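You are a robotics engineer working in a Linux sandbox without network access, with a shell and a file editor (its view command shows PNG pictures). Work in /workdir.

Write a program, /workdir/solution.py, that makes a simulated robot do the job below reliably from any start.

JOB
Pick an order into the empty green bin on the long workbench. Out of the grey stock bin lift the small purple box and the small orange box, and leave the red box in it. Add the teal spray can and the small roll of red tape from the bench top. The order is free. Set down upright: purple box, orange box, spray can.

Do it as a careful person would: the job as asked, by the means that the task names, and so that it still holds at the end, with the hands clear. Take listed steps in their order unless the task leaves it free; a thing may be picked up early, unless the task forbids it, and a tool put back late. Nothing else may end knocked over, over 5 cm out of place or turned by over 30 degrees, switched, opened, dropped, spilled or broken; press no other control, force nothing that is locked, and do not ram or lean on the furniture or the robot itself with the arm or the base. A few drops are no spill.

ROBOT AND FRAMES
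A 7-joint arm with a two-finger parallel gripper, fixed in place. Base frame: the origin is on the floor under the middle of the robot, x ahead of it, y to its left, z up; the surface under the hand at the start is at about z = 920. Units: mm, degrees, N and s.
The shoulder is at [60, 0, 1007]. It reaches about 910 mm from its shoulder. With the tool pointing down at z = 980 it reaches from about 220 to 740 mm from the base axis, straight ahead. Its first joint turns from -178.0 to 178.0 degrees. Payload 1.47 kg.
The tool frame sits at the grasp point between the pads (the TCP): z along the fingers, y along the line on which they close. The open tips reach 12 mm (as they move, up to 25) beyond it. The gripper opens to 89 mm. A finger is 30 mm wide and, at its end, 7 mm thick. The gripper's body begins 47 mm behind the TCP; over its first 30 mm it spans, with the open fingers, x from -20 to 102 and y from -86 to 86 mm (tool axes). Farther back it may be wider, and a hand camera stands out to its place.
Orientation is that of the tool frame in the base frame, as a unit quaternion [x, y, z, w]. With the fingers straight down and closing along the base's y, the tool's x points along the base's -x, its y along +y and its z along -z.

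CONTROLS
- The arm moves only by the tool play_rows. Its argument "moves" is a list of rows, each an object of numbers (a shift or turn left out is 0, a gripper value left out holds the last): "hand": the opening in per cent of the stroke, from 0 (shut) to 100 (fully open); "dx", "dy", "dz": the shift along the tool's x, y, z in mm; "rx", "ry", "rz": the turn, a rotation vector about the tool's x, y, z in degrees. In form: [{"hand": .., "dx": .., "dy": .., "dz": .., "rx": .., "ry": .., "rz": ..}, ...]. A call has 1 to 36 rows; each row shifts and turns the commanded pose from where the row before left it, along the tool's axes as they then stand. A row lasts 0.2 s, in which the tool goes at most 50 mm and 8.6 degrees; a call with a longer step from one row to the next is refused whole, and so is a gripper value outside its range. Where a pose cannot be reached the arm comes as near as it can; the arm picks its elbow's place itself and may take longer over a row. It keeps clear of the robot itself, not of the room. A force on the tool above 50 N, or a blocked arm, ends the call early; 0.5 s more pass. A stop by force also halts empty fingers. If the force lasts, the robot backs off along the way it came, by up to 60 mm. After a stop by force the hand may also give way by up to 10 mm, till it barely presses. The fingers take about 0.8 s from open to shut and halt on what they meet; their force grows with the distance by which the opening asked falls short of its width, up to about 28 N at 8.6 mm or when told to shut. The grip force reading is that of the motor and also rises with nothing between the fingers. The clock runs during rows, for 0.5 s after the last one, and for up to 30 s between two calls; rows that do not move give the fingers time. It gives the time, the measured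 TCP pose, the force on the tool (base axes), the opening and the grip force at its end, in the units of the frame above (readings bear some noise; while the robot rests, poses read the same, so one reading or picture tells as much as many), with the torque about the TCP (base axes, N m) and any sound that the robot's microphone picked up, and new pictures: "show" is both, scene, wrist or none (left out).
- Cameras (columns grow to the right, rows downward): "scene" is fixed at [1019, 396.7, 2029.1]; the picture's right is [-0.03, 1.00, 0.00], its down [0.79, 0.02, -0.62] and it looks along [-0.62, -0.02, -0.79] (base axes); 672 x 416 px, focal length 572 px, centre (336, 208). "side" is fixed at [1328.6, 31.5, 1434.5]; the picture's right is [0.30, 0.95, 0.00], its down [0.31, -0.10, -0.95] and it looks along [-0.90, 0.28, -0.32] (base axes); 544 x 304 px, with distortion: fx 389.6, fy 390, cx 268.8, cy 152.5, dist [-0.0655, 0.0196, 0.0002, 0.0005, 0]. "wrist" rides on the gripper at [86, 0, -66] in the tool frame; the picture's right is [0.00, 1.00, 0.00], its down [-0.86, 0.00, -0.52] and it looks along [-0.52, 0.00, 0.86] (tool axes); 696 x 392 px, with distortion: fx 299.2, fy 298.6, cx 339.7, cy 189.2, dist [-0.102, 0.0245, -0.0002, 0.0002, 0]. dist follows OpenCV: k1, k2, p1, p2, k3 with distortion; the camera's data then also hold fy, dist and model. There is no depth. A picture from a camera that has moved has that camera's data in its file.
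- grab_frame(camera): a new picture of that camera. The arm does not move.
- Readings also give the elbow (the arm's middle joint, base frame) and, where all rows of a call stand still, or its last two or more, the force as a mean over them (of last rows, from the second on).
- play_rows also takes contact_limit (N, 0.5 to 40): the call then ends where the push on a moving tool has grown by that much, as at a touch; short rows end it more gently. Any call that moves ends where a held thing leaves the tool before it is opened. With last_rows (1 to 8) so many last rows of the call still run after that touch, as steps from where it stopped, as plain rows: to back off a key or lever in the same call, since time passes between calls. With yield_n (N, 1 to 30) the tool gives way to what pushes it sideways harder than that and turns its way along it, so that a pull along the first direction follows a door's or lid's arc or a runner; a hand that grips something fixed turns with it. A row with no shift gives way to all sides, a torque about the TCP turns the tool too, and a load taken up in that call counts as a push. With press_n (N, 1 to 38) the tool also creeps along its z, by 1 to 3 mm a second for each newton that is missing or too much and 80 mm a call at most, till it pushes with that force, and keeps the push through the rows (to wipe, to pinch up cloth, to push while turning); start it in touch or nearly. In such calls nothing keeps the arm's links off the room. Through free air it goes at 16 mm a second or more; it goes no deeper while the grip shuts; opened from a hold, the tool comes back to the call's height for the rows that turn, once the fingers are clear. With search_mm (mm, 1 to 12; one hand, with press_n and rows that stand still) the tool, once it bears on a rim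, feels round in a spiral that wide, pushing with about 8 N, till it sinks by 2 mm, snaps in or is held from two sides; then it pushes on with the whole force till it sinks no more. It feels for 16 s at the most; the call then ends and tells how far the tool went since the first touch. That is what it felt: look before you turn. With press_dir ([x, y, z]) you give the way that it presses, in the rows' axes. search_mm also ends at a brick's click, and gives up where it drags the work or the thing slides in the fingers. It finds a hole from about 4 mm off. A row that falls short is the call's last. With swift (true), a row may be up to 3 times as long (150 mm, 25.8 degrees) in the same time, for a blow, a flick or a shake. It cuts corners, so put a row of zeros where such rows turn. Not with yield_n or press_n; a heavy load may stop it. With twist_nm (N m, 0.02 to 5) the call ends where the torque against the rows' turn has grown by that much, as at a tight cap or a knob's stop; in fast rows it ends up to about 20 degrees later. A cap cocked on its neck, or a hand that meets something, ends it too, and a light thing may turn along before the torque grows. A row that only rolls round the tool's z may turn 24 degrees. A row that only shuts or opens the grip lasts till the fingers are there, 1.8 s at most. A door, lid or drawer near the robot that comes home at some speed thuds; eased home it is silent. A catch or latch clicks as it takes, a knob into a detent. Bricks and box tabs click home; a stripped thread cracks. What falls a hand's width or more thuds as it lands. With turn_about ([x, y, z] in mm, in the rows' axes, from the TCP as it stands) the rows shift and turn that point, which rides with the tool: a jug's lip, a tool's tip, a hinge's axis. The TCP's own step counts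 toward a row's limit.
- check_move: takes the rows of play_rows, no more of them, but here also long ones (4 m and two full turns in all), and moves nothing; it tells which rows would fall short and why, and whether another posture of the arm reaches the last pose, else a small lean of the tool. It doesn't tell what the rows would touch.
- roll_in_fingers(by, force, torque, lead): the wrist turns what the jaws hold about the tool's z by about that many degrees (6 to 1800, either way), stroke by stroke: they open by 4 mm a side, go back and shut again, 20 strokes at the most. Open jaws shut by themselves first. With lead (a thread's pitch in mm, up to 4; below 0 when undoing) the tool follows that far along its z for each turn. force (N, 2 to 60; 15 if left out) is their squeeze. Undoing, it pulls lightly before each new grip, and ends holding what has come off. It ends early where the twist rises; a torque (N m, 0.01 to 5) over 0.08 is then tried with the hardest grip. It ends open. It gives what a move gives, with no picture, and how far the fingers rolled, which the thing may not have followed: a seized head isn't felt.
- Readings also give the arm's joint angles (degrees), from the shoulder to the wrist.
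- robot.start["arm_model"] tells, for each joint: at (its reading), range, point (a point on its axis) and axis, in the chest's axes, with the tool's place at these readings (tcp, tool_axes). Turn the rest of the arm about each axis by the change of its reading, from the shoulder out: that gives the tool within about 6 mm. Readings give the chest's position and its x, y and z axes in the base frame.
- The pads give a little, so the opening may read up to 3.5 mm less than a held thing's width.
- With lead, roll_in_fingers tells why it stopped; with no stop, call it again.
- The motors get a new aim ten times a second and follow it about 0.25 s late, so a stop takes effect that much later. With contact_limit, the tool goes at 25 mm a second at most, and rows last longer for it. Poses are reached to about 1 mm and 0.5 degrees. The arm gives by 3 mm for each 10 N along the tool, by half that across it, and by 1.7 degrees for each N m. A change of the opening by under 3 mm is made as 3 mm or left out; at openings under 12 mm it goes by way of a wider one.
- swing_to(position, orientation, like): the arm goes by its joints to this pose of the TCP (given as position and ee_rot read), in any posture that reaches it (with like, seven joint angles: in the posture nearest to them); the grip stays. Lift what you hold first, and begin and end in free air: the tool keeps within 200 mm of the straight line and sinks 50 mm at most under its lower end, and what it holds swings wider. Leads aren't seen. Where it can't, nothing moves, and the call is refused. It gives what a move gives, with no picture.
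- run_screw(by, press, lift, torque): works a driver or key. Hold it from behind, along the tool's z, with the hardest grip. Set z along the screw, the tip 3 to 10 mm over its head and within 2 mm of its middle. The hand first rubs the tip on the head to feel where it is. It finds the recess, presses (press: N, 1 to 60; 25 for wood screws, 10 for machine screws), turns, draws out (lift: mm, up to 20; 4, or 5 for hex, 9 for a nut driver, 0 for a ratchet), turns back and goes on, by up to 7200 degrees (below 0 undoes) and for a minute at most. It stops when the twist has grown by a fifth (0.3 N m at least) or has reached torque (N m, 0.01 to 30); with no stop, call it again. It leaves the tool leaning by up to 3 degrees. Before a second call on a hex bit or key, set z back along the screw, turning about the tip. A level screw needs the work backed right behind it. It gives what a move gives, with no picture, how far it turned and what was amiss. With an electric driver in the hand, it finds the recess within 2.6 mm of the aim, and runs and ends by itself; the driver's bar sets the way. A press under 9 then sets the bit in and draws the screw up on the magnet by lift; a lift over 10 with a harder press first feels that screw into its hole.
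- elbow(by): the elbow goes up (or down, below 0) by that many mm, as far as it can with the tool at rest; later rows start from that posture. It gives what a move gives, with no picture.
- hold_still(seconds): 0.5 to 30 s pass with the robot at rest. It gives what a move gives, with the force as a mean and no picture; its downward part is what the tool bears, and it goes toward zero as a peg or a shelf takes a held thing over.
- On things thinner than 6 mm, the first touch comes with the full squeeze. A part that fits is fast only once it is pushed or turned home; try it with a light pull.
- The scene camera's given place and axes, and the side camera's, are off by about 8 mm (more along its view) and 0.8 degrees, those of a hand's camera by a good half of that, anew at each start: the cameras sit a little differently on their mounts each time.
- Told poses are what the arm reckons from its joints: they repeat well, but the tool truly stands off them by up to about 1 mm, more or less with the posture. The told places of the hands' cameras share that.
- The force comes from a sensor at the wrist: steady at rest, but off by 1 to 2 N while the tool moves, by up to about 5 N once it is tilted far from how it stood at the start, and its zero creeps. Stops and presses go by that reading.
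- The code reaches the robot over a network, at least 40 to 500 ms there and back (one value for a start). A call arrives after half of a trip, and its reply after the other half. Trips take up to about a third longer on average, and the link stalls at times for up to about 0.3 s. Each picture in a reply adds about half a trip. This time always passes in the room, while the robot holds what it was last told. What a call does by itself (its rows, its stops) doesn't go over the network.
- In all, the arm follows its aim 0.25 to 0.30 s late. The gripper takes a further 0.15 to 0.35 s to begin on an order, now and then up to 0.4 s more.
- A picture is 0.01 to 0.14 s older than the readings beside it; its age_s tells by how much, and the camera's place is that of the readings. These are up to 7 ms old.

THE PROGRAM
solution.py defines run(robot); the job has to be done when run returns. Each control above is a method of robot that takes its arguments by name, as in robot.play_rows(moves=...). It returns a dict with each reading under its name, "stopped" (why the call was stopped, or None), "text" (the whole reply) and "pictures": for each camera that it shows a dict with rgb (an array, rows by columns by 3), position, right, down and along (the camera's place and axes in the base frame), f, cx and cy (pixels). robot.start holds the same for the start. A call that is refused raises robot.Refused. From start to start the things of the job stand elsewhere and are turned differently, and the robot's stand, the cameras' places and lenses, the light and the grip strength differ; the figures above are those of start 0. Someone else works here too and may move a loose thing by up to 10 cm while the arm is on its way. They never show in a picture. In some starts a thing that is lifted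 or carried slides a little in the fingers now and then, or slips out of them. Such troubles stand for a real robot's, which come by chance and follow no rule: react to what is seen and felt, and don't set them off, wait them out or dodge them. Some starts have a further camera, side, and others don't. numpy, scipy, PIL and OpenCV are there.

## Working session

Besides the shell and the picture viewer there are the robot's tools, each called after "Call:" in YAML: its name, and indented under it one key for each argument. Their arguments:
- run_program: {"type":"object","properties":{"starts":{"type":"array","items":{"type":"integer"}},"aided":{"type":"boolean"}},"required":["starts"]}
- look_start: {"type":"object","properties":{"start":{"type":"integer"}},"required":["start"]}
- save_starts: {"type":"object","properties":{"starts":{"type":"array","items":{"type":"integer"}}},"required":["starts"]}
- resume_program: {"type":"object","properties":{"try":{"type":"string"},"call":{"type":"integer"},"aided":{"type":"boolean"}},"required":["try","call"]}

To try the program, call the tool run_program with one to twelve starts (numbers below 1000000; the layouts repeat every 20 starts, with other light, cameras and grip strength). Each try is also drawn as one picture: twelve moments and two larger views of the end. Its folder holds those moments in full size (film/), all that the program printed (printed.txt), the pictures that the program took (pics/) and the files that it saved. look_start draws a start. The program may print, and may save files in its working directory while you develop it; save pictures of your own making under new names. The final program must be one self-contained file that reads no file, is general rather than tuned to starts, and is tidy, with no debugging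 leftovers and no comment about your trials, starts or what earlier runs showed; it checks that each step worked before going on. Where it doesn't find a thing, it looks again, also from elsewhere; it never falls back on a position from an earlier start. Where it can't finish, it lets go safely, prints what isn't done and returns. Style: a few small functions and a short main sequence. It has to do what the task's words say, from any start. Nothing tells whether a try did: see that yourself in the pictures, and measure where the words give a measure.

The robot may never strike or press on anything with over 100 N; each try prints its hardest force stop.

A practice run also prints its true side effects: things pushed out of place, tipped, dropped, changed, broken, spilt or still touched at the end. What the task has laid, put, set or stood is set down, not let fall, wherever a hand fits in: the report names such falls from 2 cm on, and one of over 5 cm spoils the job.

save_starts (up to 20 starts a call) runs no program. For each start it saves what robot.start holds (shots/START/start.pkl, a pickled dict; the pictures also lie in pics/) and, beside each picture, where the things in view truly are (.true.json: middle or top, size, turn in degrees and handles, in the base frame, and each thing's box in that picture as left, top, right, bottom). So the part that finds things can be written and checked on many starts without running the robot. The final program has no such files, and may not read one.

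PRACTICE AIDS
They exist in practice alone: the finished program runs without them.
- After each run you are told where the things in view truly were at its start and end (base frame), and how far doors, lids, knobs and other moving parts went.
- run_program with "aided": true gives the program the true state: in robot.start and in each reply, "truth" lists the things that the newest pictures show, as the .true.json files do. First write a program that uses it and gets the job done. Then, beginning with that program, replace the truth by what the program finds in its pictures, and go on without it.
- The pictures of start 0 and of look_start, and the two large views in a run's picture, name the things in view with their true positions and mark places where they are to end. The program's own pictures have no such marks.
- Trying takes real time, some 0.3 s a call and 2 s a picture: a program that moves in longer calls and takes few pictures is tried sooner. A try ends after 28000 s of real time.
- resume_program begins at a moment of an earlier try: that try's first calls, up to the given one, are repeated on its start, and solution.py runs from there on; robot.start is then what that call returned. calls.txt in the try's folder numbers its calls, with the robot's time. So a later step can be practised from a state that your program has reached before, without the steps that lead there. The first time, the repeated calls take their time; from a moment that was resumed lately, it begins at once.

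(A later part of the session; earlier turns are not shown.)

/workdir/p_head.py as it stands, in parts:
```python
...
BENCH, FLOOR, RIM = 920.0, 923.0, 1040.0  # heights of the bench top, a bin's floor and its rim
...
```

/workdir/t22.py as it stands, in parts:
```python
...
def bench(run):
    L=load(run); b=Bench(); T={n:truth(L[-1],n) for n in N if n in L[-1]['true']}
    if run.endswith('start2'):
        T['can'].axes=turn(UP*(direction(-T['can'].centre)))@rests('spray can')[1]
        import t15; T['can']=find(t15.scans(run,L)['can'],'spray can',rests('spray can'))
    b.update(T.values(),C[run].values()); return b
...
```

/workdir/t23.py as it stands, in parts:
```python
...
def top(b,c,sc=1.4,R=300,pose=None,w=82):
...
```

```bash
cd /workdir && cat p_reach.py p_plan.py
```

```text
# ---------------------------------------------------------------- the hand and the arm

@cache
def hand_balls(width):
    """Balls (x, y, z and radius in the tool frame) that fill the hand at this opening."""
    pad, tip = width / 2, np.interp(width, [30, 61, 76, 89], [24.5, 20.5, 17, 12])
    knuckle = [0, np.interp(width, [0, 30, 61, 89], [45, 58, 71, 80]),
               np.interp(width, [0, 30, 61, 89], [-42, -47, -57, -70]), 8]
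    side = np.vstack([grid([-11.5, 0, 11.5], [pad + 3.5], tip - np.arange(3.5, 42, 11), [3.5]),
                      grid([0], [pad + 8], tip - np.arange(14, 42, 8), [5]), grid([-7, 7], [pad + 10], [tip - 45], [8]),
                      np.linspace([0, pad + 14, tip - 50, 8], knuckle, 4), np.linspace(knuckle, [0, 45, -85, 8], 3),
                      grid([-10, 5, 20], [10, 41], [-59], [12]), grid([-12, 14], [10, 32], [-85, -112, -140], [21]),
                      grid([-48], [8], [-86, -116], [10]), grid([86, 97], [4], [-71, -87], [11])])
    return np.vstack([side, side * [1, -1, 1, 1], grid([0], [0], [-165, -190, -215, -247], [42]),
                      np.linspace([40, 0, -118, 8], [78, 0, -94, 8], 3)])


def wrist(poses):
    """Where the forearm ends."""
    fingers, out = axes(poses)[..., 2], level(bearing(poses)) + 0.36 * UP
    return poses[..., :3] - 247 * fingers - 76 * unit(out - fingers * (out * fingers).sum(-1, keepdims=True))


def stretch(poses):
    return np.linalg.norm(wrist(poses) - SHOULDER, axis=-1)


def forearm(poses):
    """Points from the wrist to the elbow."""
    end, distance = wrist(poses), stretch(poses)[..., None]
    along = (end - SHOULDER) / distance
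    cosine = np.clip((298 ** 2 + distance ** 2 - 351 ** 2) / (2 * 298 * distance), -1, 1)
    elbow = SHOULDER + 298 * (cosine * along + np.sqrt(1 - cosine ** 2) * unit(UP - along * along[..., 2:]))
    return np.linspace(end, elbow, 6, axis=-2)


def within_reach(poses):
    """The poses, drawn in toward the robot as far as they have to be."""
    poses = np.array(poses, float)
    for _ in range(8):
        poses[..., :3] -= level(bearing(poses)) * np.maximum(stretch(poses) - REACH, 0)[..., None]
    return poses


def raised(poses, by):
    return within_reach(poses + np.multiply.outer(by, [0, 0, 1, 0, 0]))


def climb(pose, start, end, step=20):
    """Poses from one height over a pose to another."""
    return raised(pose, np.linspace(start, end, int(abs(end - start) / step) + 2)[1:])


def between(start, goal):
    """Poses from start to goal, going round the robot and easing in and out."""
    ends = np.array([start, goal])
    polar = np.c_[bearing(ends), radius(ends), ends[:, 2], wrap(ends[:, 3] - bearing(ends)), ends[:, 4]]
    swing, out, up, roll, tilt = change = polar[1] - polar[0]
    length = np.linalg.norm([np.radians(swing) * radius(ends).max(), out, up])
    count = int(max(length / 35, np.hypot(abs(swing) + abs(roll), tilt) / 7)) + 1
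    around, out, up, roll, tilt = (polar[0] + np.outer(np.r_[np.arange(count) + 0.5, count] / count, change)).T
    return within_reach(np.c_[SHOULDER[:2] + level(around)[:, :2] * out[:, None], up, around + roll, tilt])


def viewpoint(spot, twist=0, farthest=540):
    """A pose high over the bench from which the hand's camera looks at this spot."""
    heading, back = bearing(spot) + twist, radius(spot) - np.clip(radius(spot), 340, farthest)
    eye = np.r_[spot[:2] - back * level(heading)[:2], EYE]
    pose = np.r_[eye, heading, CAMERA_LEAN + np.degrees(np.arctan2(back, EYE - spot[2]))]
    return within_reach(pose - np.r_[axes(pose) @ CAMERA, 0, 0])


# ---------------------------------------------------------------- planning

def ranked(poses, costs, risk):
    """Yields costs and poses, the cheapest first and each orientation once; risks are added as needed."""
    roll, queue, given = abs(wrap(poses[:, 3] - bearing(poses))), [], set()
    slack, sideways = REACH - stretch(poses), abs(np.sin(np.radians(roll)) * np.sin(np.radians(poses[:, 4])))
    costs = costs + roll / 60 + 8 * sideways ** 2 + np.maximum(25 - slack, 0) / 10
    waiting = [k for k in np.argsort(-costs) if roll[k] < 165 and slack[k] > 0 and sideways[k] < 0.6]
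    while waiting or queue:
        if queue and not (waiting and costs[waiting[-1]] < queue[0][0]):
            cost, k = heapq.heappop(queue)
            if tuple(poses[k, 3:]) not in given:
                given.add(tuple(poses[k, 3:]))
                yield cost, poses[k]
        else:
            batch, waiting[-40:] = waiting[-40:], []
            for cost, k in zip(costs[batch] + risk(poses[batch]), batch):
                if cost < np.inf:
                    heapq.heappush(queue, (cost, k))


def grip_width(load):
    """How wide a thing, given in the tool frame, is between the pads."""
    return 2 * load.half[np.argmax(abs(load.axes[1]))]


def open_width(load):
    return min(grip_width(load) + 14, OPENING)


def turns_needed(shape, up):
    """How many quarter turns in the hand set a thing upright; up is given in its own axes."""
    if shape == "tape" or up[2] > 0.98:
        return 0
    return 2 if up[2] < -0.7 or shape == "box" and abs(up[1]) > 0.7 else 1


class Bench:
    """What is known of the bench: the things of the job, and surface points of all the rest."""

    def __init__(self):
        self.things, self.points = {}, np.zeros((0, 3))
        self.update()

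    def update(self, things=(), points=()):
        self.things.update({thing.name: thing for thing in things})
        points = np.vstack([self.points, *points])
        for thing in self.things.values():
            points = points[(thing.distance(points) > 20) & ~thing.holds(points)]
        self.points = points
        self.clutter = cKDTree(points[points[:, 2] > BENCH + 35])
        self.bare = cKDTree(points[abs(points[:, 2] - BENCH) < 12, :2])

    def contents(self):
        """The things of the order that are in the green bin."""
        return [thing for thing in self.things.values()
                if thing.name in ORDER and self.things["green bin"].holds(thing.centre)]

    def room(self, points, skip=None, radii=0, limit=100):
        """How far balls are from everything but the thing to skip. Clutter points scatter, so they give a little."""
        clutter = np.minimum(self.clutter.query(points, distance_upper_bound=limit)[0], limit) - radii
        known = [thing.distance(points) - radii for thing in self.things.values() if thing.name != skip]
        return np.min([clutter + 0.6 * np.clip(3 - clutter, 0, 99), *known], 0)

    def lining(self, thing):
        """A thing's balls, drawn back from whatever it now touches."""
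        balls = thing.balls()
        resting = np.minimum(self.room(balls[:, :3], thing.name), balls[:, 2] - BENCH)
        return np.c_[balls[:, :3], np.minimum(balls[:, 3], resting - 10)]

    def gaps(self, poses, balls, skip=None):
        """The least room at each pose round the forearm and the balls, which ride with the tool."""
        points = np.hstack([poses[:, None, :3] + balls[..., :3] @ axes(poses).swapaxes(1, 2), forearm(poses)])
        radii = np.c_[np.broadcast_to(balls[..., 3], (len(poses), balls.shape[-2])), np.full((len(poses), 6), 50)]
        mast = np.minimum(np.linalg.norm(points[..., :2] - MAST, axis=-1) - 30,
                          np.linalg.norm(points - MAST_HEAD, axis=-1) - 110)
        return np.min([self.room(points, skip, radii), 4 * (points[..., 2] - radii - BENCH),
                       np.interp(mast - radii, [-100, 60], [0, 50])], axis=(0, 2))

    def risk(self, poses, *sweeps):
        """The cost of passing close by things. A sweep is balls, their heights over the poses and a thing to skip."""
        gaps = np.full(len(poses), 12.0)
        for balls, heights, skip in sweeps:
            for height in heights:
                left = gaps > 0
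                mine = balls[left] if balls.ndim > 2 else balls
                gaps[left] = np.minimum(gaps[left], self.gaps(raised(poses[left], height), mine, skip))
        return np.where(gaps > 0, (12 - gaps) ** 2 / 15 + 12 / np.maximum(gaps, 0.1) - 1, np.inf)

    def routes(self, start, goal, hover, load):
        """Yields ways to a height over the goal, the best first, as three legs: up, across and down."""
        balls = np.vstack([hand_balls(grip_width(load)), load.balls()]) if load else hand_balls(OPENING)
        lowest, ways = min(start[2], goal[2] + hover), []
        for height in np.arange(lowest - 50 * (lowest > 1200), max(lowest, 1400) + 1, 25):
            across = between(raised(start, height - start[2]), raised(goal, height - goal[2]))
            gap = self.gaps(across, balls, load and load.name).min()
            detour = abs(height - start[2]) + abs(height - goal[2] - hover)
            if gap > 0:
                ways.append((detour / 40 - height / 1000 + max(45 - gap, 0) ** 2 / 15, height, across))
        for _, height, across in sorted(ways)[:4]:
            yield climb(start, 0, height - start[2]), across, climb(goal, height - goal[2], hover)

    def grasps(self, thing):
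        """Yields ways to take hold of a thing, with their costs."""
        standing = thing.shape != "box" and abs(thing.axes[2, 2]) > 0.7
        sides = thing.axes.T[(abs(thing.axes[2]) < 0.35) & (2 * thing.half < OPENING)]
        headings = bearing(thing.centre) + np.arange(0, 360, 6) if standing else np.add.outer(direction(sides), [90, -90]).ravel()
        shifts = [0, -6, -12] if standing else np.linspace(-0.8, 0.8, 9) * thing.half.max()
        deepest, lining = min(thing.height - 23, 35), self.lining(thing)
        shift, depth, heading, tilt = grid(shifts, np.arange(deepest, min(deepest - 7, 1), -3), headings, TILTS).T
        points = thing.centre + level(heading) * shift[:, None] + UP * (thing.height / 2 - depth[:, None])
        off_best = abs(thing.local(points)[:, 2] - 50) / 3 if thing.shape == "can" and not standing else abs(shift)

        def risk(poses):
            load, balls = thing.in_hand(poses[0]), np.tile(lining, (len(poses), 1, 1))
            balls[..., :3] = (balls[..., :3] - poses[:, None, :3]) @ axes(poses)
            return self.risk(poses, (hand_balls(open_width(load)), SWEEP, None),
                             (hand_balls(grip_width(load)), [0], thing.name), (balls, SWEEP[1:], thing.name))

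        return ranked(np.c_[points, heading, tilt], (deepest - depth) / 2 + abs(tilt) / 7 + off_best / 2, risk)

    def drags(self, thing):
        """Yields poses at which the fingertips press on a low thing, each with a shift that takes it into the open."""
        lining, long = self.lining(thing), thing.axes[:, np.argmax(thing.half)] * [1, 1, 0]
        ways = np.array([long, -long]) if thing.shape == "can" else level(np.arange(0, 360, 10))
        shifts = np.multiply.outer(np.arange(15, 331, 15), ways)
        clear = [[self.room(lining[:, :3] + shift, thing.name, lining[:, 3]).min() > 2 for shift in row] for row in shifts]
        shifts = shifts[np.cumprod(clear, axis=0) > 0]
        ends = (thing.centre + shifts) * [1, 1, 0] + BENCH * UP
        inside = [other.holds(ends) for other in self.things.values() if other.shape == "bin"]
        costs = self.crowding(ends, thing.name) + np.linalg.norm(shifts, axis=1) / 100
        along, heading, tilt = grid(np.linspace(-1, 1, 9) * (thing.half.max() - 12), np.arange(0, 360, 10), TILTS[14:25]).T
        poses = np.c_[thing.centre + long * along[:, None] + UP * thing.height / 2, heading, tilt]
        poses[:, :3] -= axes(poses) @ [-15, 0, 24.5]
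        for k in [k for k in np.argsort(costs) if self.is_bare(ends[k], 30) or np.any(inside, 0)[k]][:12]:
            steps = np.linspace(np.zeros(5), np.r_[shifts[k], 0, 0], 9)

            def risk(poses):
                return np.max([self.risk(poses + step, (hand_balls(PRESS_WIDTH), SWEEP if n % 8 == 0 else [0], thing.name))
                               for n, step in enumerate(steps)], 0)

            for _, pose in itertools.islice(ranked(poses, tilt / 10 + abs(along) / 20, risk), 3):
                yield pose, shifts[k]

    def is_bare(self, spots, size):
        """Whether bare bench top was seen within this distance all round the spots."""
        around = level(np.arange(0, 360, 30))[:, :2] * [[[size / 2]], [[size]]]
        return self.bare.query(spots[..., None, :2] + around.reshape(-1, 2))[0].max(-1) < 20

    def crowding(self, spots, skip):
        """The cost of spots on the bench top as places at which to take hold of a thing."""
        return 10 - self.room(spots + 70 * UP, skip, limit=150) / 15 + abs(radius(spots) - 450) / 50

    def bin_spots(self, load):
        """Spots on the green bin's floor, their costs, and the headings from which to choose."""
        box, flat = self.things["green bin"], grid(np.arange(-60, 61, 4), np.arange(-112, 113, 7))
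        side = sum(box.local(thing.centre)[0] for thing in self.contents() if thing.name != load.name)
        across = flat[:, 0] * np.sign(side) if side else abs(flat[:, 0])
        costs = np.linalg.norm(np.c_[across, abs(flat[:, 1])] - SLOTS[load.shape], axis=1) / 8
        spots = box.centre * [1, 1, 0] + flat @ box.axes[:, :2].T + UP * FLOOR
        return spots, costs, direction(box.axes[:, 0]) + np.arange(0, 360, 90 if load.shape == "box" else 15)

    def bare_spots(self, load):
        """The same for free spots on the bench top, where a thing can be put down to be taken anew."""
        spots = grid(np.arange(-520, 641, 30), np.arange(-580, 581, 30), [BENCH])
        spots = spots[self.is_bare(spots, 70) & (abs(radius(spots) - 460) < 160)]
        return spots, self.crowding(spots, load.name), np.arange(0, 360, 15)

    def places(self, load, start, worst=np.inf):
        """Yields tool poses at which to set a load down, with their costs: in the bin, or on the way there."""
        sweeps = ((hand_balls(open_width(load)), SWEEP, load.name), (hand_balls(grip_width(load)), [0], load.name),
                  (load.balls(), SWEEP + 4, load.name))
        options = []
        for own_up, parked in itertools.product(np.r_[np.eye(3), -np.eye(3)], (False, True)):
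            up, turns = load.axes @ own_up, turns_needed(load.shape, own_up)
            tilt, price = np.degrees(np.arctan2(up[0], -up[2])), 25 * (turns + parked)
            if abs(up[1]) < 0.5 and -65 < tilt < 95 and (parked or not turns) and price < worst:
                spots, costs, headings = self.bare_spots(load) if parked else self.bin_spots(load)
                free = np.flatnonzero(self.room(spots + 12 * UP, load.name) > 30)
                k, heading = grid(free, headings).T
                poses = np.c_[spots[k.astype(int)] + UP * (abs(own_up) @ load.half), heading, np.full(len(k), tilt)]
                poses[:, :3] -= axes(poses) @ load.centre
                way = np.linalg.norm(poses[:, :2] - start[:2], axis=1) / 200 + abs(wrap(heading - start[3])) / 200
                options.append(np.c_[poses, price + costs[k.astype(int)] + way])
        options = np.vstack([np.zeros((0, 6)), *options])
        options = options[options[:, 5] < worst]
        return ranked(options[:, :5], options[:, 5], lambda poses: self.risk(poses, *sweeps))
```

```bash
cd /workdir && cat p_job.py d_spy.py d_faces.py lib.py
```

```text
# ---------------------------------------------------------------- moving and looking

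class Setback(Exception):
    """A step did not work out."""


class Arm:
    def __init__(self, robot):
        self.robot, self.reply = robot, robot.start

    @property
    def width(self):
        return self.reply["gripper_width"]

    @property
    def pose(self):
        _, closing, fingers = Rotation.from_quat(self.reply["ee_rot"]).as_matrix().T
        heading = direction(closing) + 90
        return np.r_[self.reply["position"], heading, np.degrees(np.arctan2(fingers @ level(heading), -fingers[2]))]

    def rows(self, poses):
        places = np.vstack([self.reply["position"], poses[:, :3]])
        turns = Rotation.from_matrix([Rotation.from_quat(self.reply["ee_rot"]).as_matrix(), *axes(poses)])
        back = turns[:-1].inv()
        steps = np.c_[back.apply(np.diff(places, axis=0)), (back * turns[1:]).as_rotvec(degrees=True)]
        return [dict(zip(("dx", "dy", "dz", "rx", "ry", "rz"), map(float, step))) for step in steps]

    def can_follow(self, *legs):
        poses = np.vstack(legs)
        some = poses[np.linspace(0, len(poses) - 1, min(len(poses), 36)).round().astype(int)]
        return "would fall short" not in self.robot.check_move(moves=self.rows(some))["text"]

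    def follow(self, poses, **guard):
        """Moves through the poses. With a guard it may stop at a touch, and tells whether it did."""
        for part in np.array_split(poses, len(poses) // 35 + 1):
            self.reply = self.robot.play_rows(moves=self.rows(part) + [{"dx": 0.0}], **guard)
            if self.reply["stopped"] and "contact_limit" in guard:
                return True
            if self.reply["stopped"] or np.linalg.norm(self.pose[:3] - part[-1, :3]) > 15:
                raise Setback(self.reply["stopped"] or "the arm fell short")
        return False

    def grip(self, width):
        self.reply = self.robot.play_rows(moves=[{"hand": min(width / OPENING, 1) * 100.0}, {"dx": 0.0}])

    def picture(self, camera="wrist"):
        return self.robot.grab_frame(camera=camera)["pictures"][camera]


class Picker(Arm):
    """The arm, with what it knows of the bench and what it holds."""

    def __init__(self, robot):
        super().__init__(robot)
        self.bench, self.mount, self.glances = Bench(), np.zeros(6), []
        self.load, self.lost = None, set()

    def view(self):
        return View(self.picture(), self.mount)

    def travel(self, goal, hover=0):
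        for legs in self.bench.routes(self.pose, goal, hover, self.load):
            if self.can_follow(*legs):
                for leg in legs:
                    if abs(leg[-1] - self.pose).max() > 2:
                        self.follow(leg)
                    if self.reply["elbow"][2] < forearm(self.pose)[-1, 2] - 35:
                        self.reply = self.robot.elbow(by=200)
                return
        raise Setback("no way there")

    def look_at(self, spot, twist=0, farthest=540, steps=np.zeros((0, 3))):
        """Views of a spot from high above, and from these steps aside (in the tool's axes)."""
        twists = np.arange(-60, 91, 30)
        poses = np.array([viewpoint(spot, t, farthest) for t in twists])
        gaps = self.bench.gaps(poses, hand_balls(OPENING))
        for pose in poses[np.argsort(abs(twists - twist) / 6 - np.minimum(gaps, 40))]:
            stops = within_reach(pose + np.c_[steps @ axes(pose).T, np.zeros((len(steps), 2))])
            if any(self.can_follow(*legs, stops) for legs in self.bench.routes(self.pose, pose, 0, self.load)):
                self.travel(pose)
                views = [self.view()]
                for stop in stops:
                    self.follow(between(self.pose, stop))
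                    views.append(self.view())
                return views
        raise Setback("no way to a viewpoint")

    def survey(self):
        """Glances along the bench, and works out from that how the hand's camera is mounted."""
        pictures = [self.robot.start["pictures"]["wrist"]]
        pictures += [self.look_at(station(angle), twist)[0].picture for angle, twist in ((85, -30), (45, 0), (0, 60))]
        self.mount = calibrate(pictures)
        self.glances = [View(picture, self.mount) for picture in pictures]

    def likely_spots(self, name):
        """Yields where a thing was last, where any camera seems to show it, and then spots all along the bench."""
        if name in self.bench.things:
            yield self.bench.things[name].centre
        views = self.glances + [View(self.picture(c)) for c in self.robot.start["pictures"] if c != "wrist"]
        found = [find([view], name, rests(name)[:3]) for view in views]
        yield from (t.centre for t in sorted(filter(None, found), key=lambda t: -t.score) if t.score > 0.3)
        yield from map(station, range(-50, 111, 40))

    def scan(self, spot, name):
        """Takes in the clutter round a spot, this thing, and those not yet known; tells whether it saw this one."""
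        steps = 35 * np.array([[0, 1, 0], [0, -1, 0], [-0.86, 0, -0.52], [0.86, 0, 0.52]])
        views = self.look_at(np.r_[spot[:2], BENCH], 0, 400 if name == "spray can" else 540, steps)
        found = [recognise(views, other) for other in KINDS if other == name or other not in self.bench.things]
        found = [t for t in found if t and (t.name == name or np.linalg.norm((t.centre - spot)[:2]) < 180)]
        self.bench.update(found, [stereo_points(views)])
        return any(thing.name == name for thing in found)

    def seek(self, name):
        tried = []
        for spot in self.likely_spots(name):
            if 200 < radius(spot) < 1000 and all(np.linalg.norm((spot - old)[:2]) > 100 for old in tried):
                tried.append(spot)
                with suppress(Setback):
                    if self.scan(spot, name):
                        return
        raise Setback("it was not found")

    def review(self, name):
        """Looks at a thing from above; scans for it if it is not clearly where it was."""
        if name in self.bench.things and name not in self.lost:
            view = self.look_at(np.r_[self.bench.things[name].centre[:2], BENCH])[0]
            seen = track(view, self.bench.things[name])
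            self.refresh(view)
            if seen and seen.score > 0.5:
                return self.bench.update([seen])
        self.seek(name)
        self.lost.discard(name)

    def refresh(self, view):
        """Brings the bins and the things up to date that lie near the middle of this view."""
        middle = view.on_plane(view.lens[:2, 2], BENCH)[0]
        near = [thing for thing in self.bench.things.values() if np.linalg.norm((thing.centre - middle)[:2]) < 200]
        seen = [track(view, thing) for thing in near if not (self.load and thing.name == self.load.name)]
        self.bench.update([thing for thing in seen if thing and thing.score > 0.5])

    # ------------------------------------------------------------ handling

    def choose_grasp(self, thing):
        """The grasp that, with the place it leads to, costs least, and its own cost."""
        best, worst, tried = (None, np.inf), 120, set()
        for cost, grasp in self.bench.grasps(thing):
            load = thing.in_hand(grasp)
            hold = tuple(np.r_[load.centre / 10, load.axes[:, 2] * 20].round())
            if cost > worst - 1:
                break
            if hold not in tried:
                more, _ = next(self.bench.places(load, grasp, worst - cost), (np.inf, None))
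                if cost + more < worst:
                    if not any(self.can_follow(*legs, grasp) for legs in self.bench.routes(self.pose, grasp, 100, None)):
                        continue
                    best, worst = (grasp, cost), cost + more
                tried.add(hold)
        return best

    def approach(self, thing, pose, width):
        """Goes down to a pose on a thing, correcting it by two close looks; returns the thing as seen last."""
        entry = max(thing.centre[2] + thing.height / 2 + 25 - pose[2], 0)
        self.grip(width)
        self.travel(pose, entry + 60)
        for height in (entry + 5, 0):
            seen = track(self.view(), thing)
            if not seen:
                self.lost.add(thing.name)
                raise Setback("it is no longer there")
            self.bench.update([seen])
            if np.linalg.norm(seen.centre - thing.centre) > 8:
                raise Setback("it has moved")
            pose, thing = pose + np.r_[seen.centre - thing.centre, 0, 0], seen
            if self.follow(climb(pose, self.pose[2] - pose[2], height, 5), contact_limit=8):
                raise Setback("the hand touched something on its way down")
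        return thing

    def drag(self, thing):
        """Slides a thing into the open under the fingertips; tells whether there was a way to."""
        for pose, shift in self.bench.drags(thing):
            end = pose + np.r_[shift, 0, 0]
            if any(self.can_follow(*legs, pose, end) for legs in self.bench.routes(self.pose, pose, 100, None)):
                thing = self.approach(thing, raised(pose, 6), PRESS_WIDTH)
                if not self.follow(climb(self.pose, 0, -20, 2), contact_limit=4):
                    raise Setback("the fingertips did not find it")
                steps = np.linspace(self.pose, self.pose + np.r_[shift, 0, 0], 34)[1:]
                self.follow(steps, press_n=12, press_dir=[float(v) for v in -axes(pose)[2]])
                self.bench.update([replace(thing, centre=thing.centre + shift)])
                return True
        return False

    def pick(self, thing, grasp):
        thing = self.approach(thing, grasp, open_width(thing.in_hand(grasp)))
        load = thing.in_hand(self.pose)
        self.grip(0)
        if abs(self.width - grip_width(load)) > 8:
            self.grip(open_width(load))
            raise Setback("the grip missed")
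        self.load = load
        self.follow(climb(self.pose, 0, 25, 8))
        self.check_load(self.view())

    def check_load(self, view):
        """Sees how the load has slid or turned between the pads."""
        pose = self.pose
        seen = fit([view], self.load.carried(pose), [6, 0, 8, 0, 5, 0], axes(pose))
        if seen.score > 0.3:
            self.load = seen.in_hand(pose)

    def set_down(self, place):
        """Lowers the load and lets go once it stands on something at the right height; tells whether it did."""
        self.follow(between(self.pose, raised(place, HOVER)))
        touched = (self.follow(climb(place, HOVER, 20, 5), contact_limit=8)
                   or self.follow(climb(place, 20, -12, 2), contact_limit=5))
        if self.width < grip_width(self.load) - 8:
            raise Setback("it slipped out of the hand")
        expected = self.load.carried(place).centre[2]
        if abs(self.pose[2] - place[2]) > 8:
            self.check_load(self.view())
        if not touched or abs(self.load.carried(self.pose).centre[2] - expected) > 8:
            self.follow(climb(place, self.pose[2] - place[2], HOVER))
            return False
        self.release(self.load.carried(self.pose))
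        return True

    def release(self, thing):
        self.bench.update([thing])
        self.grip(open_width(self.load))
        self.load = None

    def deliver(self):
        """Carries the load over its place, looks, and sets it down there."""
        for _ in range(6):
            places = itertools.islice(self.bench.places(self.load, self.pose), 12)
            place = next((place for _, place in places
                          if any(self.can_follow(*legs, place) for legs in self.bench.routes(self.pose, place, HOVER, self.load))), None)
            if place is None:
                break
            if np.linalg.norm(self.pose[:3] - raised(place, HOVER)[:3]) > 30:
                self.travel(place, HOVER)
            elif self.set_down(place):
                return
            view = self.view()
            self.check_load(view)
            self.refresh(view)
        raise Setback("it could not be set down")

    def let_go(self, origin):
        """After a setback: puts the load back where it was taken, or notes that it has fallen."""
        if self.width > grip_width(self.load) - 8:
            with suppress(Setback):
                self.travel(origin, 40)
            self.follow(climb(self.pose, 0, BENCH + 30 - self.pose[2], 3), contact_limit=5)
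        self.lost.add(self.load.name)
        self.release(self.load.carried(self.pose))

    def move_on(self, name):
        """Takes a thing one step nearer to standing in the green bin."""
        thing = self.bench.things[name]
        grasp, cost = self.choose_grasp(thing)
        if cost > 20 and thing.height < 70 and self.drag(thing):
            return
        if grasp is None:
            raise Setback("the hand cannot get at it")
        try:
            self.pick(thing, grasp)
            self.deliver()
        finally:
            if self.load:
                self.let_go(grasp)

    def is_done(self, name):
        return name not in self.lost and any(
            thing.name == name and not turns_needed(thing.shape, thing.axes[2]) for thing in self.bench.contents())

    def bring(self, name):
        """Works on a thing until it is seen to stand in the green bin."""
        for _ in range(8):
            try:
                self.review(name)
                if self.is_done(name):
                    return
                self.move_on(name)
            except Setback as setback:
                print(f"{name}: {setback}")


def station(angle):
    return np.r_[SHOULDER[:2] + 480 * level(angle)[:2], BENCH]


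def run(robot):
    picker = Picker(robot)
    picker.survey()
    for name in ("green bin", "red box", "purple box", "orange box", "tape", "spray can"):
        if name not in picker.bench.things:
            with suppress(Setback):
                picker.seek(name)
    for name in ORDER:
        picker.bring(name)
    for name in ORDER:
        if not picker.is_done(name):
            print(f"Not done: the {name} does not stand in the green bin.")


# ---- dev only
import pickle, io, contextlib, time, traceback
np.set_printoptions(precision=1, suppress=True, linewidth=170)
LOG=[];MOUNT=[];TRUE={};TAG=['start']
NAMES={'rivets box':'purple','wall anchors box':'orange','roofing nails box':'red','starting fluid spray can':'can','electrical tape roll':'tape','green parts bin':'green'}
class Spy:
    def __init__(s,robot):
        s.robot=robot; s.start=robot.start; s.Refused=robot.Refused; s.n=0; s.take(robot.start)
    def __getattr__(s,name):
        def call(**k):
            s.n+=1; r=getattr(s.robot,name)(**k)
            if name=='check_move':
                if 'would fall' in r['text']: print('   check',r['text'][:200].replace('\n','|'))
            else: s.take(r)
            return r
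        return call
    def take(s,r):
        if 'position' in r:
            s.r=r; a=Arm(s); a.reply=r; d=np.array(r['elbow'])-forearm(a.pose)[-1]
            if d[2]<-35 and not r.get('pictures'): print('   elbow',s.n,d,a.pose,r['joint angles'])
        for t in r.get('truth',[]):
            n=NAMES.get(t['name'],t['name']); c=np.array(t.get('centre',t.get('top')))
            if n=='parts bin':
                g=[x for x in r['truth'] if x['name']=='green parts bin']
                if g and np.hypot(*(np.array(g[0]['top'])-c)[:2])<30: continue
                if not g and 'green' in TRUE and np.hypot(*(TRUE['green'][0]-c)[:2])<120: continue
                n='grey'
            if n=='green': c=c+[0,0,57]
            if n in TRUE and 'friction' not in n and 'caster' not in n and np.linalg.norm(TRUE[n][0]-c)>3 and s.r['finger_force']<10: print('   !! moved',n,TRUE[n],'->',c,t.get('yaw'),t.get('tilt'),'t',s.r['t'],'tcp',s.r['position'])
            TRUE[n]=(c,t.get('yaw',0),t.get('tilt',0))
        ex=[l for l in r['text'].split('\n') if l.split(':')[0] not in ('hardest press of base, trunk or arm so far','stops so far','t','position','ee_rot','force','mean force','moment','gripper_width','finger_force','joint angles','elbow',"joints allow a turn about the tool's z of",'chest position','chest axes','taken')]
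        if ex and s.n and 'as much as was asked' not in r['text']: print('   TEXT call',s.n,'t',s.r['t'],'|'.join(ex)[:230],s.r['position'],'F',s.r['force'],'w',s.r['gripper_width'])
        for cam,pic in r.get('pictures',{}).items():
            d={k:v for k,v in pic.items() if k!='rgb'}; d['png']=cv2.imencode('.png',pic['rgb'])[1]
            LOG.append(dict(mount=MOUNT[0].mount if MOUNT else None,tag=TAG[0],n=s.n,cam=cam,pic=d,true=dict(TRUE),p=np.array(s.r['position']),R=Rotation.from_quat(s.r['ee_rot']).as_matrix(),w=s.r['gripper_width']))
SHORT={'purple box':'purple','orange box':'orange','red box':'red','spray can':'can','tape':'tape','green bin':'green','grey bin':'grey'}
def err(t,frame=None):
    if t is None: return 'None'
    n=SHORT[t.name]; o=f'{n} s{t.score:.2f} up{t.axes[2].round(2).tolist()}'
    if n not in TRUE: return o+f' at {t.centre}'
    c,yaw,tilt=TRUE[n]; d=t.centre-c
    if frame is not None: d=d@frame
    o+=f' err {d}'
    if t.shape in('box','bin') and not tilt: o+=f' dyaw {wrap(2*(direction(t.axes[:,0])-yaw))/2:.1f}'
    return o+(f' tilt {tilt}' if tilt else '')
def spy_fn(name,show):
    f=globals()[name]
    def g(*a,**k):
        r=f(*a,**k); print('     ',name,show(r,*a)); return r
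    globals()[name]=g
def spy_method(name,show=None,tag=None):
    f=getattr(Picker,name)
    def g(s,*a,**k):
        if tag: TAG[0]=name+'_'+tag(s,*a)
        t0=time.process_time(); r=f(s,*a,**k)
        if show: print('  ',name,f'#{s.robot.n} t{s.reply["t"]:.0f} cpu{time.process_time()-t0:.0f}',show(s,r,*a))
        return r
    setattr(Picker,name,g)
spy_fn('recognise',lambda r,v,n:err(r) if r else n+' None'); spy_fn('track',lambda r,v,t:err(r) if r else t.name+' None')
rp=lambda p:'None' if p is None else f'{p} r{radius(p):.0f} roll{wrap(p[3]-bearing(p)):.0f}'
spy_method('survey',lambda s,r:s.mount,lambda s:MOUNT.append(s) or '')
spy_method('scan',lambda s,r,spot,n:f'{n} {spot} {r}',lambda s,spot,n:SHORT[n])
spy_method('review',None,lambda s,n:SHORT[n])
spy_method('choose_grasp',lambda s,r,t:f'{t.name} {rp(r[0])} cost {r[1]:.1f} depth {t.centre[2]+t.height/2-r[0][2] if r[0] is not None else 0:.0f}')
spy_method('approach',None,lambda s,t,*a:SHORT[t.name])
spy_method('drag',lambda s,r,t:f'{r} {s.pose}')
spy_method('pick',lambda s,r,*a:f'w {s.width} F {s.reply["force"]} joints {s.reply["joint angles"]}')
spy_method('check_load',lambda s,r,v:f'{s.load.centre} '+err(s.load.carried(s.pose),axes(s.pose)))
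spy_method('deliver',None,lambda s:SHORT[s.load.name])
spy_method('set_down',lambda s,r,p:f'{r} {rp(p)} dz {s.pose[2]-p[2]:.1f} uv {s.bench.things["green bin"].local(p[:3])[:2]}')
spy_method('let_go',lambda s,r,o:s.pose)
_run=run
def run(robot):
    buf=io.StringIO(); t0=time.process_time()
    try:
        with contextlib.redirect_stdout(buf):
            try: _run(Spy(robot))
            except Exception: traceback.print_exc(file=buf); raise
    finally:
        pickle.dump(LOG,open('log.pkl','wb')); open('out.txt','w').write(buf.getvalue()+f'cpu {time.process_time()-t0:.0f}\n')
        print('\n'.join(l for l in buf.getvalue().split('\n') if l and not l.startswith(' '))[-500:])

def run(robot):
    p=Picker(robot); p.survey()
    for n in ("green bin","red box","spray can","tape"):
        if n not in p.bench.things: p.seek(n)
    def true(n):
        c,yaw,_=TRUE[SHORT[n]]; return Thing(n,c+.5*UP,turn(UP*yaw),1)
    import __main__
    G=globals(); G['track']=lambda v,t:t; Picker.check_load=lambda s,v:None
    for n in ('purple box','orange box','red box'): p.bench.update([true(n)])
    for n in ('purple box','orange box'):
        t=true(n); g,_=p.choose_grasp(t); p.pick(t,g)
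        spots,costs,_=p.bench.bare_spots(p.load); s=spots[np.argmin(costs+abs(bearing(spots)-55)/10)]; print('spot',s)
        place=np.r_[s+42.5*UP,bearing(s)+50,g[4]]; place[:3]-=axes(place)@p.load.centre
        p.travel(place,HOVER); p.set_down(place); t=p.bench.things[n]
        pose=np.r_[t.centre,bearing(s),80]; pose[:3]-=axes(pose)@(np.array(CAMERA)+230*np.array([-.52,0,.855]))
        TAG[0]=f'orbit_{SHORT[n]}'; p.travel(within_reach(pose)); p.view()
        t=true(n); g=np.r_[t.centre+UP*25,place[3],0]; p.pick(t,g); p.travel(np.r_[g[:3]+UP*45,bearing(s)+90,0]); side=axes(p.pose)[:,1]
        sg=np.sign(side@level(bearing(s)))
        p.reply=robot.play_rows(moves=[{'rx':-6.*sg}]*10+[{'dx':0.},{'hand':100.},{'dx':0.},{'dx':0.}]+[{'dz':-15.}]*7+[{'rx':6.*sg}]*10); p.load=None; p.bench.things.pop(n)
        TAG[0]='lying_'+SHORT[n]; steps=35*np.array([[0,1,0],[0,-1,0],[-.86,0,-.52],[.86,0,.52]])
        c=s; p.look_at(c,0,540,steps); p.picture('scene'); c=TRUE[SHORT[n]][0]
        pose=np.r_[c,bearing(c),31]; pose[:3]-=axes(pose)@(np.array(CAMERA)+220*np.array([-.52,0,.855]))
        TAG[0]='close_'+SHORT[n]; p.travel(pose); p.view(); print(TRUE[SHORT[n]])
        p.bench.update([Thing(n,c,turn(UP*TRUE[SHORT[n]][1])@rests(n)[2])])
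import pickle,time,sys,glob
for f in ('p_head.py','p_vision.py','p_reach.py','p_plan.py','p_job.py'): exec(open('/workdir/'+f).read())
np.set_printoptions(precision=1,suppress=True,linewidth=170)
N={'purple':'purple box','orange':'orange box','red':'red box','can':'spray can','tape':'tape','green':'green bin','grey':'grey bin'}
def load(run):
    L=pickle.load(open(f'/workdir/runs/{run}/log.pkl','rb'))
    for e in L: e['pic']['rgb']=cv2.imdecode(e['pic']['png'],1)
    return L
def truth(e,n):
    c,yaw,tilt=e['true'][n]; return Thing(N[n],np.array(c,float)+(0.5 if n in('purple','orange','red','tape') else 0)*UP,turn(UP*yaw))
def draw(im,view,t,col=(0,255,255)):
    p,_,f,b=borders(t.name); eye=t.local(view.position); P=p[(f@eye>(p*f).sum(1))&~(b@eye>(p*b).sum(1))]@t.axes.T+t.centre
    for u in view.pixels(P):
        if abs(u).max()<3000: cv2.circle(im,tuple(np.round(u*16).astype(int)),12,col,-1,cv2.LINE_AA,4)
```

```bash
cd /workdir && cat t22.py t23.py t25.py t15.py t10.py t20.py sheet.py; ls runs
```

```text
from t10 import *
from multiprocessing import Pool
C=pickle.load(open('clouds.pkl','rb'))
def bench(run):
    L=load(run); b=Bench(); T={n:truth(L[-1],n) for n in N if n in L[-1]['true']}
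    if run.endswith('start2'):
        T['can'].axes=turn(UP*(direction(-T['can'].centre)))@rests('spray can')[1]
        import t15; T['can']=find(t15.scans(run,L)['can'],'spray can',rests('spray can'))
    b.update(T.values(),C[run].values()); return b
def job(run):
    b=bench(run); out=[run]
    class P(Picker):
        def __init__(s): s.bench=b
        pose=np.array([300,300,1350,45,30.])
        def can_follow(s,*a): return True
    for n in ORDER:
        if n not in b.things: continue
        t=b.things[n]; t0=time.time(); g=P().choose_grasp(t); t1=time.time()
        if g is None: out.append(f'  {n} NO GRASP {t1-t0:.1f}s'); continue
        ld=t.in_hand(g); c,p=next(b.places(ld,g)); t2=time.time(); r=next(b.routes(raised(g,25),p,HOVER,ld),None); t3=time.time()
        gap=min(b.gaps(raised(g[None],h),hand_balls(open_width(ld)))[0] for h in SWEEP)
        new=ld.carried(p); b.update([new])
        out.append(f'  {n[:6]:6} r{radius(g):.0f} dep {t.centre[2]+t.height/2-g[2]:.0f} roll {wrap(g[3]-bearing(g)):.0f} tilt {g[4]:.0f} gap {gap:.0f} | c {c:.1f} uv {b.things["green bin"].local(new.centre)[:2].round()} roll {wrap(p[3]-bearing(p)):.0f} tilt {p[4]:.0f} H {r and r[1][-1,2]-p[2]+FLOOR:.0f} t {t1-t0:.1f} {t2-t1:.1f} {t3-t2:.1f}')
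    return '\n'.join(out)
if __name__=='__main__':
    with Pool() as p: print('\n'.join(p.map(job,[r for r in RUNS if len(sys.argv)<2 or r.split('start')[1] in sys.argv[1:]],1)))
from t22 import *
def top(b,c,sc=1.4,R=300,pose=None,w=82):
    im=np.full((int(2*R*sc),int(2*R*sc),3),255,np.uint8)
    px=lambda p:tuple(np.round([(R-(p[1]-c[1]))*sc,(R-(p[0]-c[0]))*sc]).astype(int))
    P=b.points[np.argsort(b.points[:,2])]
    for p in P:
        col=cv2.applyColorMap(np.uint8([[np.clip((p[2]-900)/300*255,0,255)]]),cv2.COLORMAP_JET)[0,0]
        if p[2]>BENCH+35: cv2.circle(im,px(p),3,col.tolist(),-1)
        elif abs(p[2]-BENCH)<12: cv2.circle(im,px(p),1,(190,190,190),-1)
    for t in b.things.values():
        for p in rings(t.name).reshape(-1,3)@t.axes.T+t.centre: cv2.circle(im,px(p),2,(0,0,0),-1)
    cv2.line(im,px(c),px(SHOULDER),(0,0,0),1)
    if pose is not None:
        for q in hand_balls(w): cv2.circle(im,px(pose[:3]+axes(pose)@q[:3]),int(q[3]*sc),(255,0,255),1)
    return im
if __name__=='__main__':
  ims=[]
  for run in ('008_start2','008_start6','010_start55'):
    b=bench(run); t=b.things['spray can']; print(run,t.centre,radius(t.centre),bearing(t.centre),t.axes[:,2],direction(t.axes[:,2]))
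    g=list(itertools.islice(b.grasps(t),5)); print(g)
    ims.append(top(b,t.centre,sc=1.,R=260,pose=g[0][1] if g else None))
  cv2.imwrite('v/s.png',np.hstack(ims))
from t23 import *
ims=[]
for run,n in (('008_start2','spray can'),('008_start6','spray can'),('011_start59','tape')):
    b=bench(run); t=b.things[n]; t0=time.time()
    g=list(itertools.islice(b.grasps(t),4)); print(run,time.time()-t0)
    for c,p in g: print('  ',round(c,1),p,t.local(p[:3]),stretch(p).round(),[b.gaps(raised(p[None],h),hand_balls(open_width(t.in_hand(p))))[0].round() for h in SWEEP])
    t0=time.time(); d=list(itertools.islice(b.drags(t),2)) if not run.endswith('6') else []; print('  drags',d,time.time()-t0)
    if d: print(t.local(d[0][0][:3]),b.gaps(d[0][0]+np.linspace(np.zeros(5),np.r_[d[0][1],0,0],9),hand_balls(12.),n))
    ims.append(top(b,t.centre,sc=1.,R=260,pose=d[0][0] if d else g[0][1] if g else None,w=12. if d else 80))
cv2.imwrite('v/s.png',np.hstack(ims))
from t10 import *
from multiprocessing import Pool
M=pickle.load(open('mounts2.pkl','rb'))
def scans(run,L=None):
    L=L or load(run); W={e['tag']:e for e in L if e['cam']=='wrist'}
    return {k:[View(W[k+i]['pic'],M[run][0]) for i in '01324'] for k in('green','stock','tape','can') if k+'0' in W}
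def job(run): return {k:stereo_points(v).astype(np.float32) for k,v in scans(run).items()}
if __name__=='__main__':
    with Pool() as p: pickle.dump(dict(zip(RUNS,p.map(job,RUNS))),open('clouds.pkl','wb'))
from lib import *
import os
RUNS=sorted(glob.glob('runs/0[01][8901]_start*')); RUNS=[r[5:] for r in RUNS if r[5:8] in('008','009','010','011') and not r.endswith('43')]
if __name__=='__main__':
    M={}
    for run in RUNS:
        L=load(run); W={e['tag']:e for e in L if e['cam']=='wrist'}
        t0=time.time(); a=calibrate([W[k]['pic'] for k in ('start','green0','mid','stock0')]); t1=time.time()
        b=calibrate([W[k]['pic'] for k in ('start','green0','green2','mid','stock0','stock2','tape0','can0') if k in W])
        M[run]=(a,b); print(run,a.round(2),(a-b).round(2),round(t1-t0,1))
    pickle.dump(M,open('mounts2.pkl','wb'))
import t15,lib
from t15 import *
def job(run):
    L=load(run); S=scans(run,L); out=[]
    for g in (0,.1,.2,.3):
        lib.GRAZE=g; row=[]
        for n,k in (('purple','stock'),('orange','stock'),('red','stock'),('can','can'),('tape','tape'),('green','green'),('grey','stock')):
            if k not in S: row.append([np.nan]*3); continue
            T=truth(L[-1],n); f=find(S[k],N[n],rests(N[n])[:2 if n=='can' else 1])
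            row.append([f.score,np.linalg.norm((f.centre-T.centre)[:2]),abs(wrap(2*(direction(f.axes[:,0])-direction(T.axes[:,0]))))/2] if f else [0,999,0])
        out.append(row)
    return out
if __name__=='__main__':
    with Pool() as p: A=np.array(p.map(job,RUNS))
    np.set_printoptions(precision=2)
    for j,n in enumerate('purple orange red can tape green grey'.split()):
        for i,g in enumerate((0,.1,.2,.3)):
            a=A[:,i,j]; print(n,g,'score',np.nanpercentile(a[:,0],[0,10,50,100]),'err',np.nanpercentile(a[:,1],[50,90,100]),'ang',np.nanpercentile(a[:,2],[50,90,100]))
import pickle,sys,cv2,numpy as np
def sheet(run,tags,cam='wrist',out='v/s.png',cols=2,sc=1):
    L=pickle.load(open(f'runs/{run}/log.pkl','rb')); ims=[]
    for e in L:
        if e['cam']==cam and any(str(e['tag']).startswith(t) for t in tags):
            im=cv2.imdecode(e['pic']['png'],1)[:,:,::-1].copy(); cv2.putText(im,str(e['tag']),(5,20),0,.6,(0,255,255),2); ims.append(cv2.resize(im,None,fx=sc,fy=sc,interpolation=cv2.INTER_AREA))
    while len(ims)%cols: ims.append(ims[0]*0)
    cv2.imwrite(out,np.vstack([np.hstack(ims[i:i+cols]) for i in range(0,len(ims),cols)]))
if __name__=='__main__': sheet(sys.argv[1],sys.argv[2].split(','),*(sys.argv[3:4]),cols=int(sys.argv[4]) if len(sys.argv)>4 else 2,sc=float(sys.argv[5]) if len(sys.argv)>5 else 1)
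002_start16
003_start0
003_start1
003_start3
004_start0
004_start1
004_start3
004_start4
004_start5
004_start7
004_start8
004_start9
007_start10
007_start11
007_start12
007_start13
007_start14
007_start15
007_start16
007_start17
007_start18
007_start20
007_start21
007_start23
008_start2
008_start6
009_start41
009_start45
009_start49
010_start51
010_start52
010_start53
010_start55
010_start57
011_start40
011_start43
011_start44
011_start47
011_start48
011_start50
011_start54
011_start56
011_start58
011_start59
012_start40
013_start45
014_start0
015_start7
016_start2
```

View /workdir/start0/pics/000_scene.png

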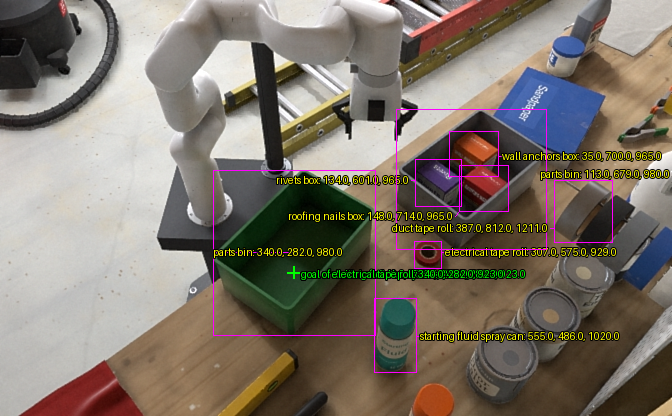

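```bash
cd /workdir && export OMP_NUM_THREADS=1 && cat > t26.py <<'E'
from t23 import *
ims=[]
for run in ('008_start2','008_start6','011_start59','011_start40','010_start55','009_start45'):
    b=bench(run); im=top(b,np.array([250,350,0]),sc=.55,R=520)
    low=b.points[(b.points[:,2]<BENCH-12)]
    px=lambda p:tuple(np.round([(520-(p[1]-350))*.55,(520-(p[0]-250))*.55]).astype(int))
    for p in low: cv2.circle(im,px(p),0,(255,0,255) if p[2]<BENCH-60 else (0,200,0),-1)
    ims.append(im); print(run,np.percentile(b.points[abs(b.points[:,2]-BENCH)<35,2],[5,25,50,75,95]))
cv2.imwrite('v/s.png',np.vstack([np.hstack(ims[:3]),np.hstack(ims[3:])]))
E
python t26.py
```

```text
008_start2 [912. 920. 920. 928. 944.]
008_start6 [912. 920. 928. 936. 952.]
011_start59 [912. 920. 920. 928. 944.]
011_start40 [912. 920. 920. 928. 944.]
010_start55 [912. 920. 920. 928. 944.]
009_start45 [912. 920. 920. 928. 944.]
```

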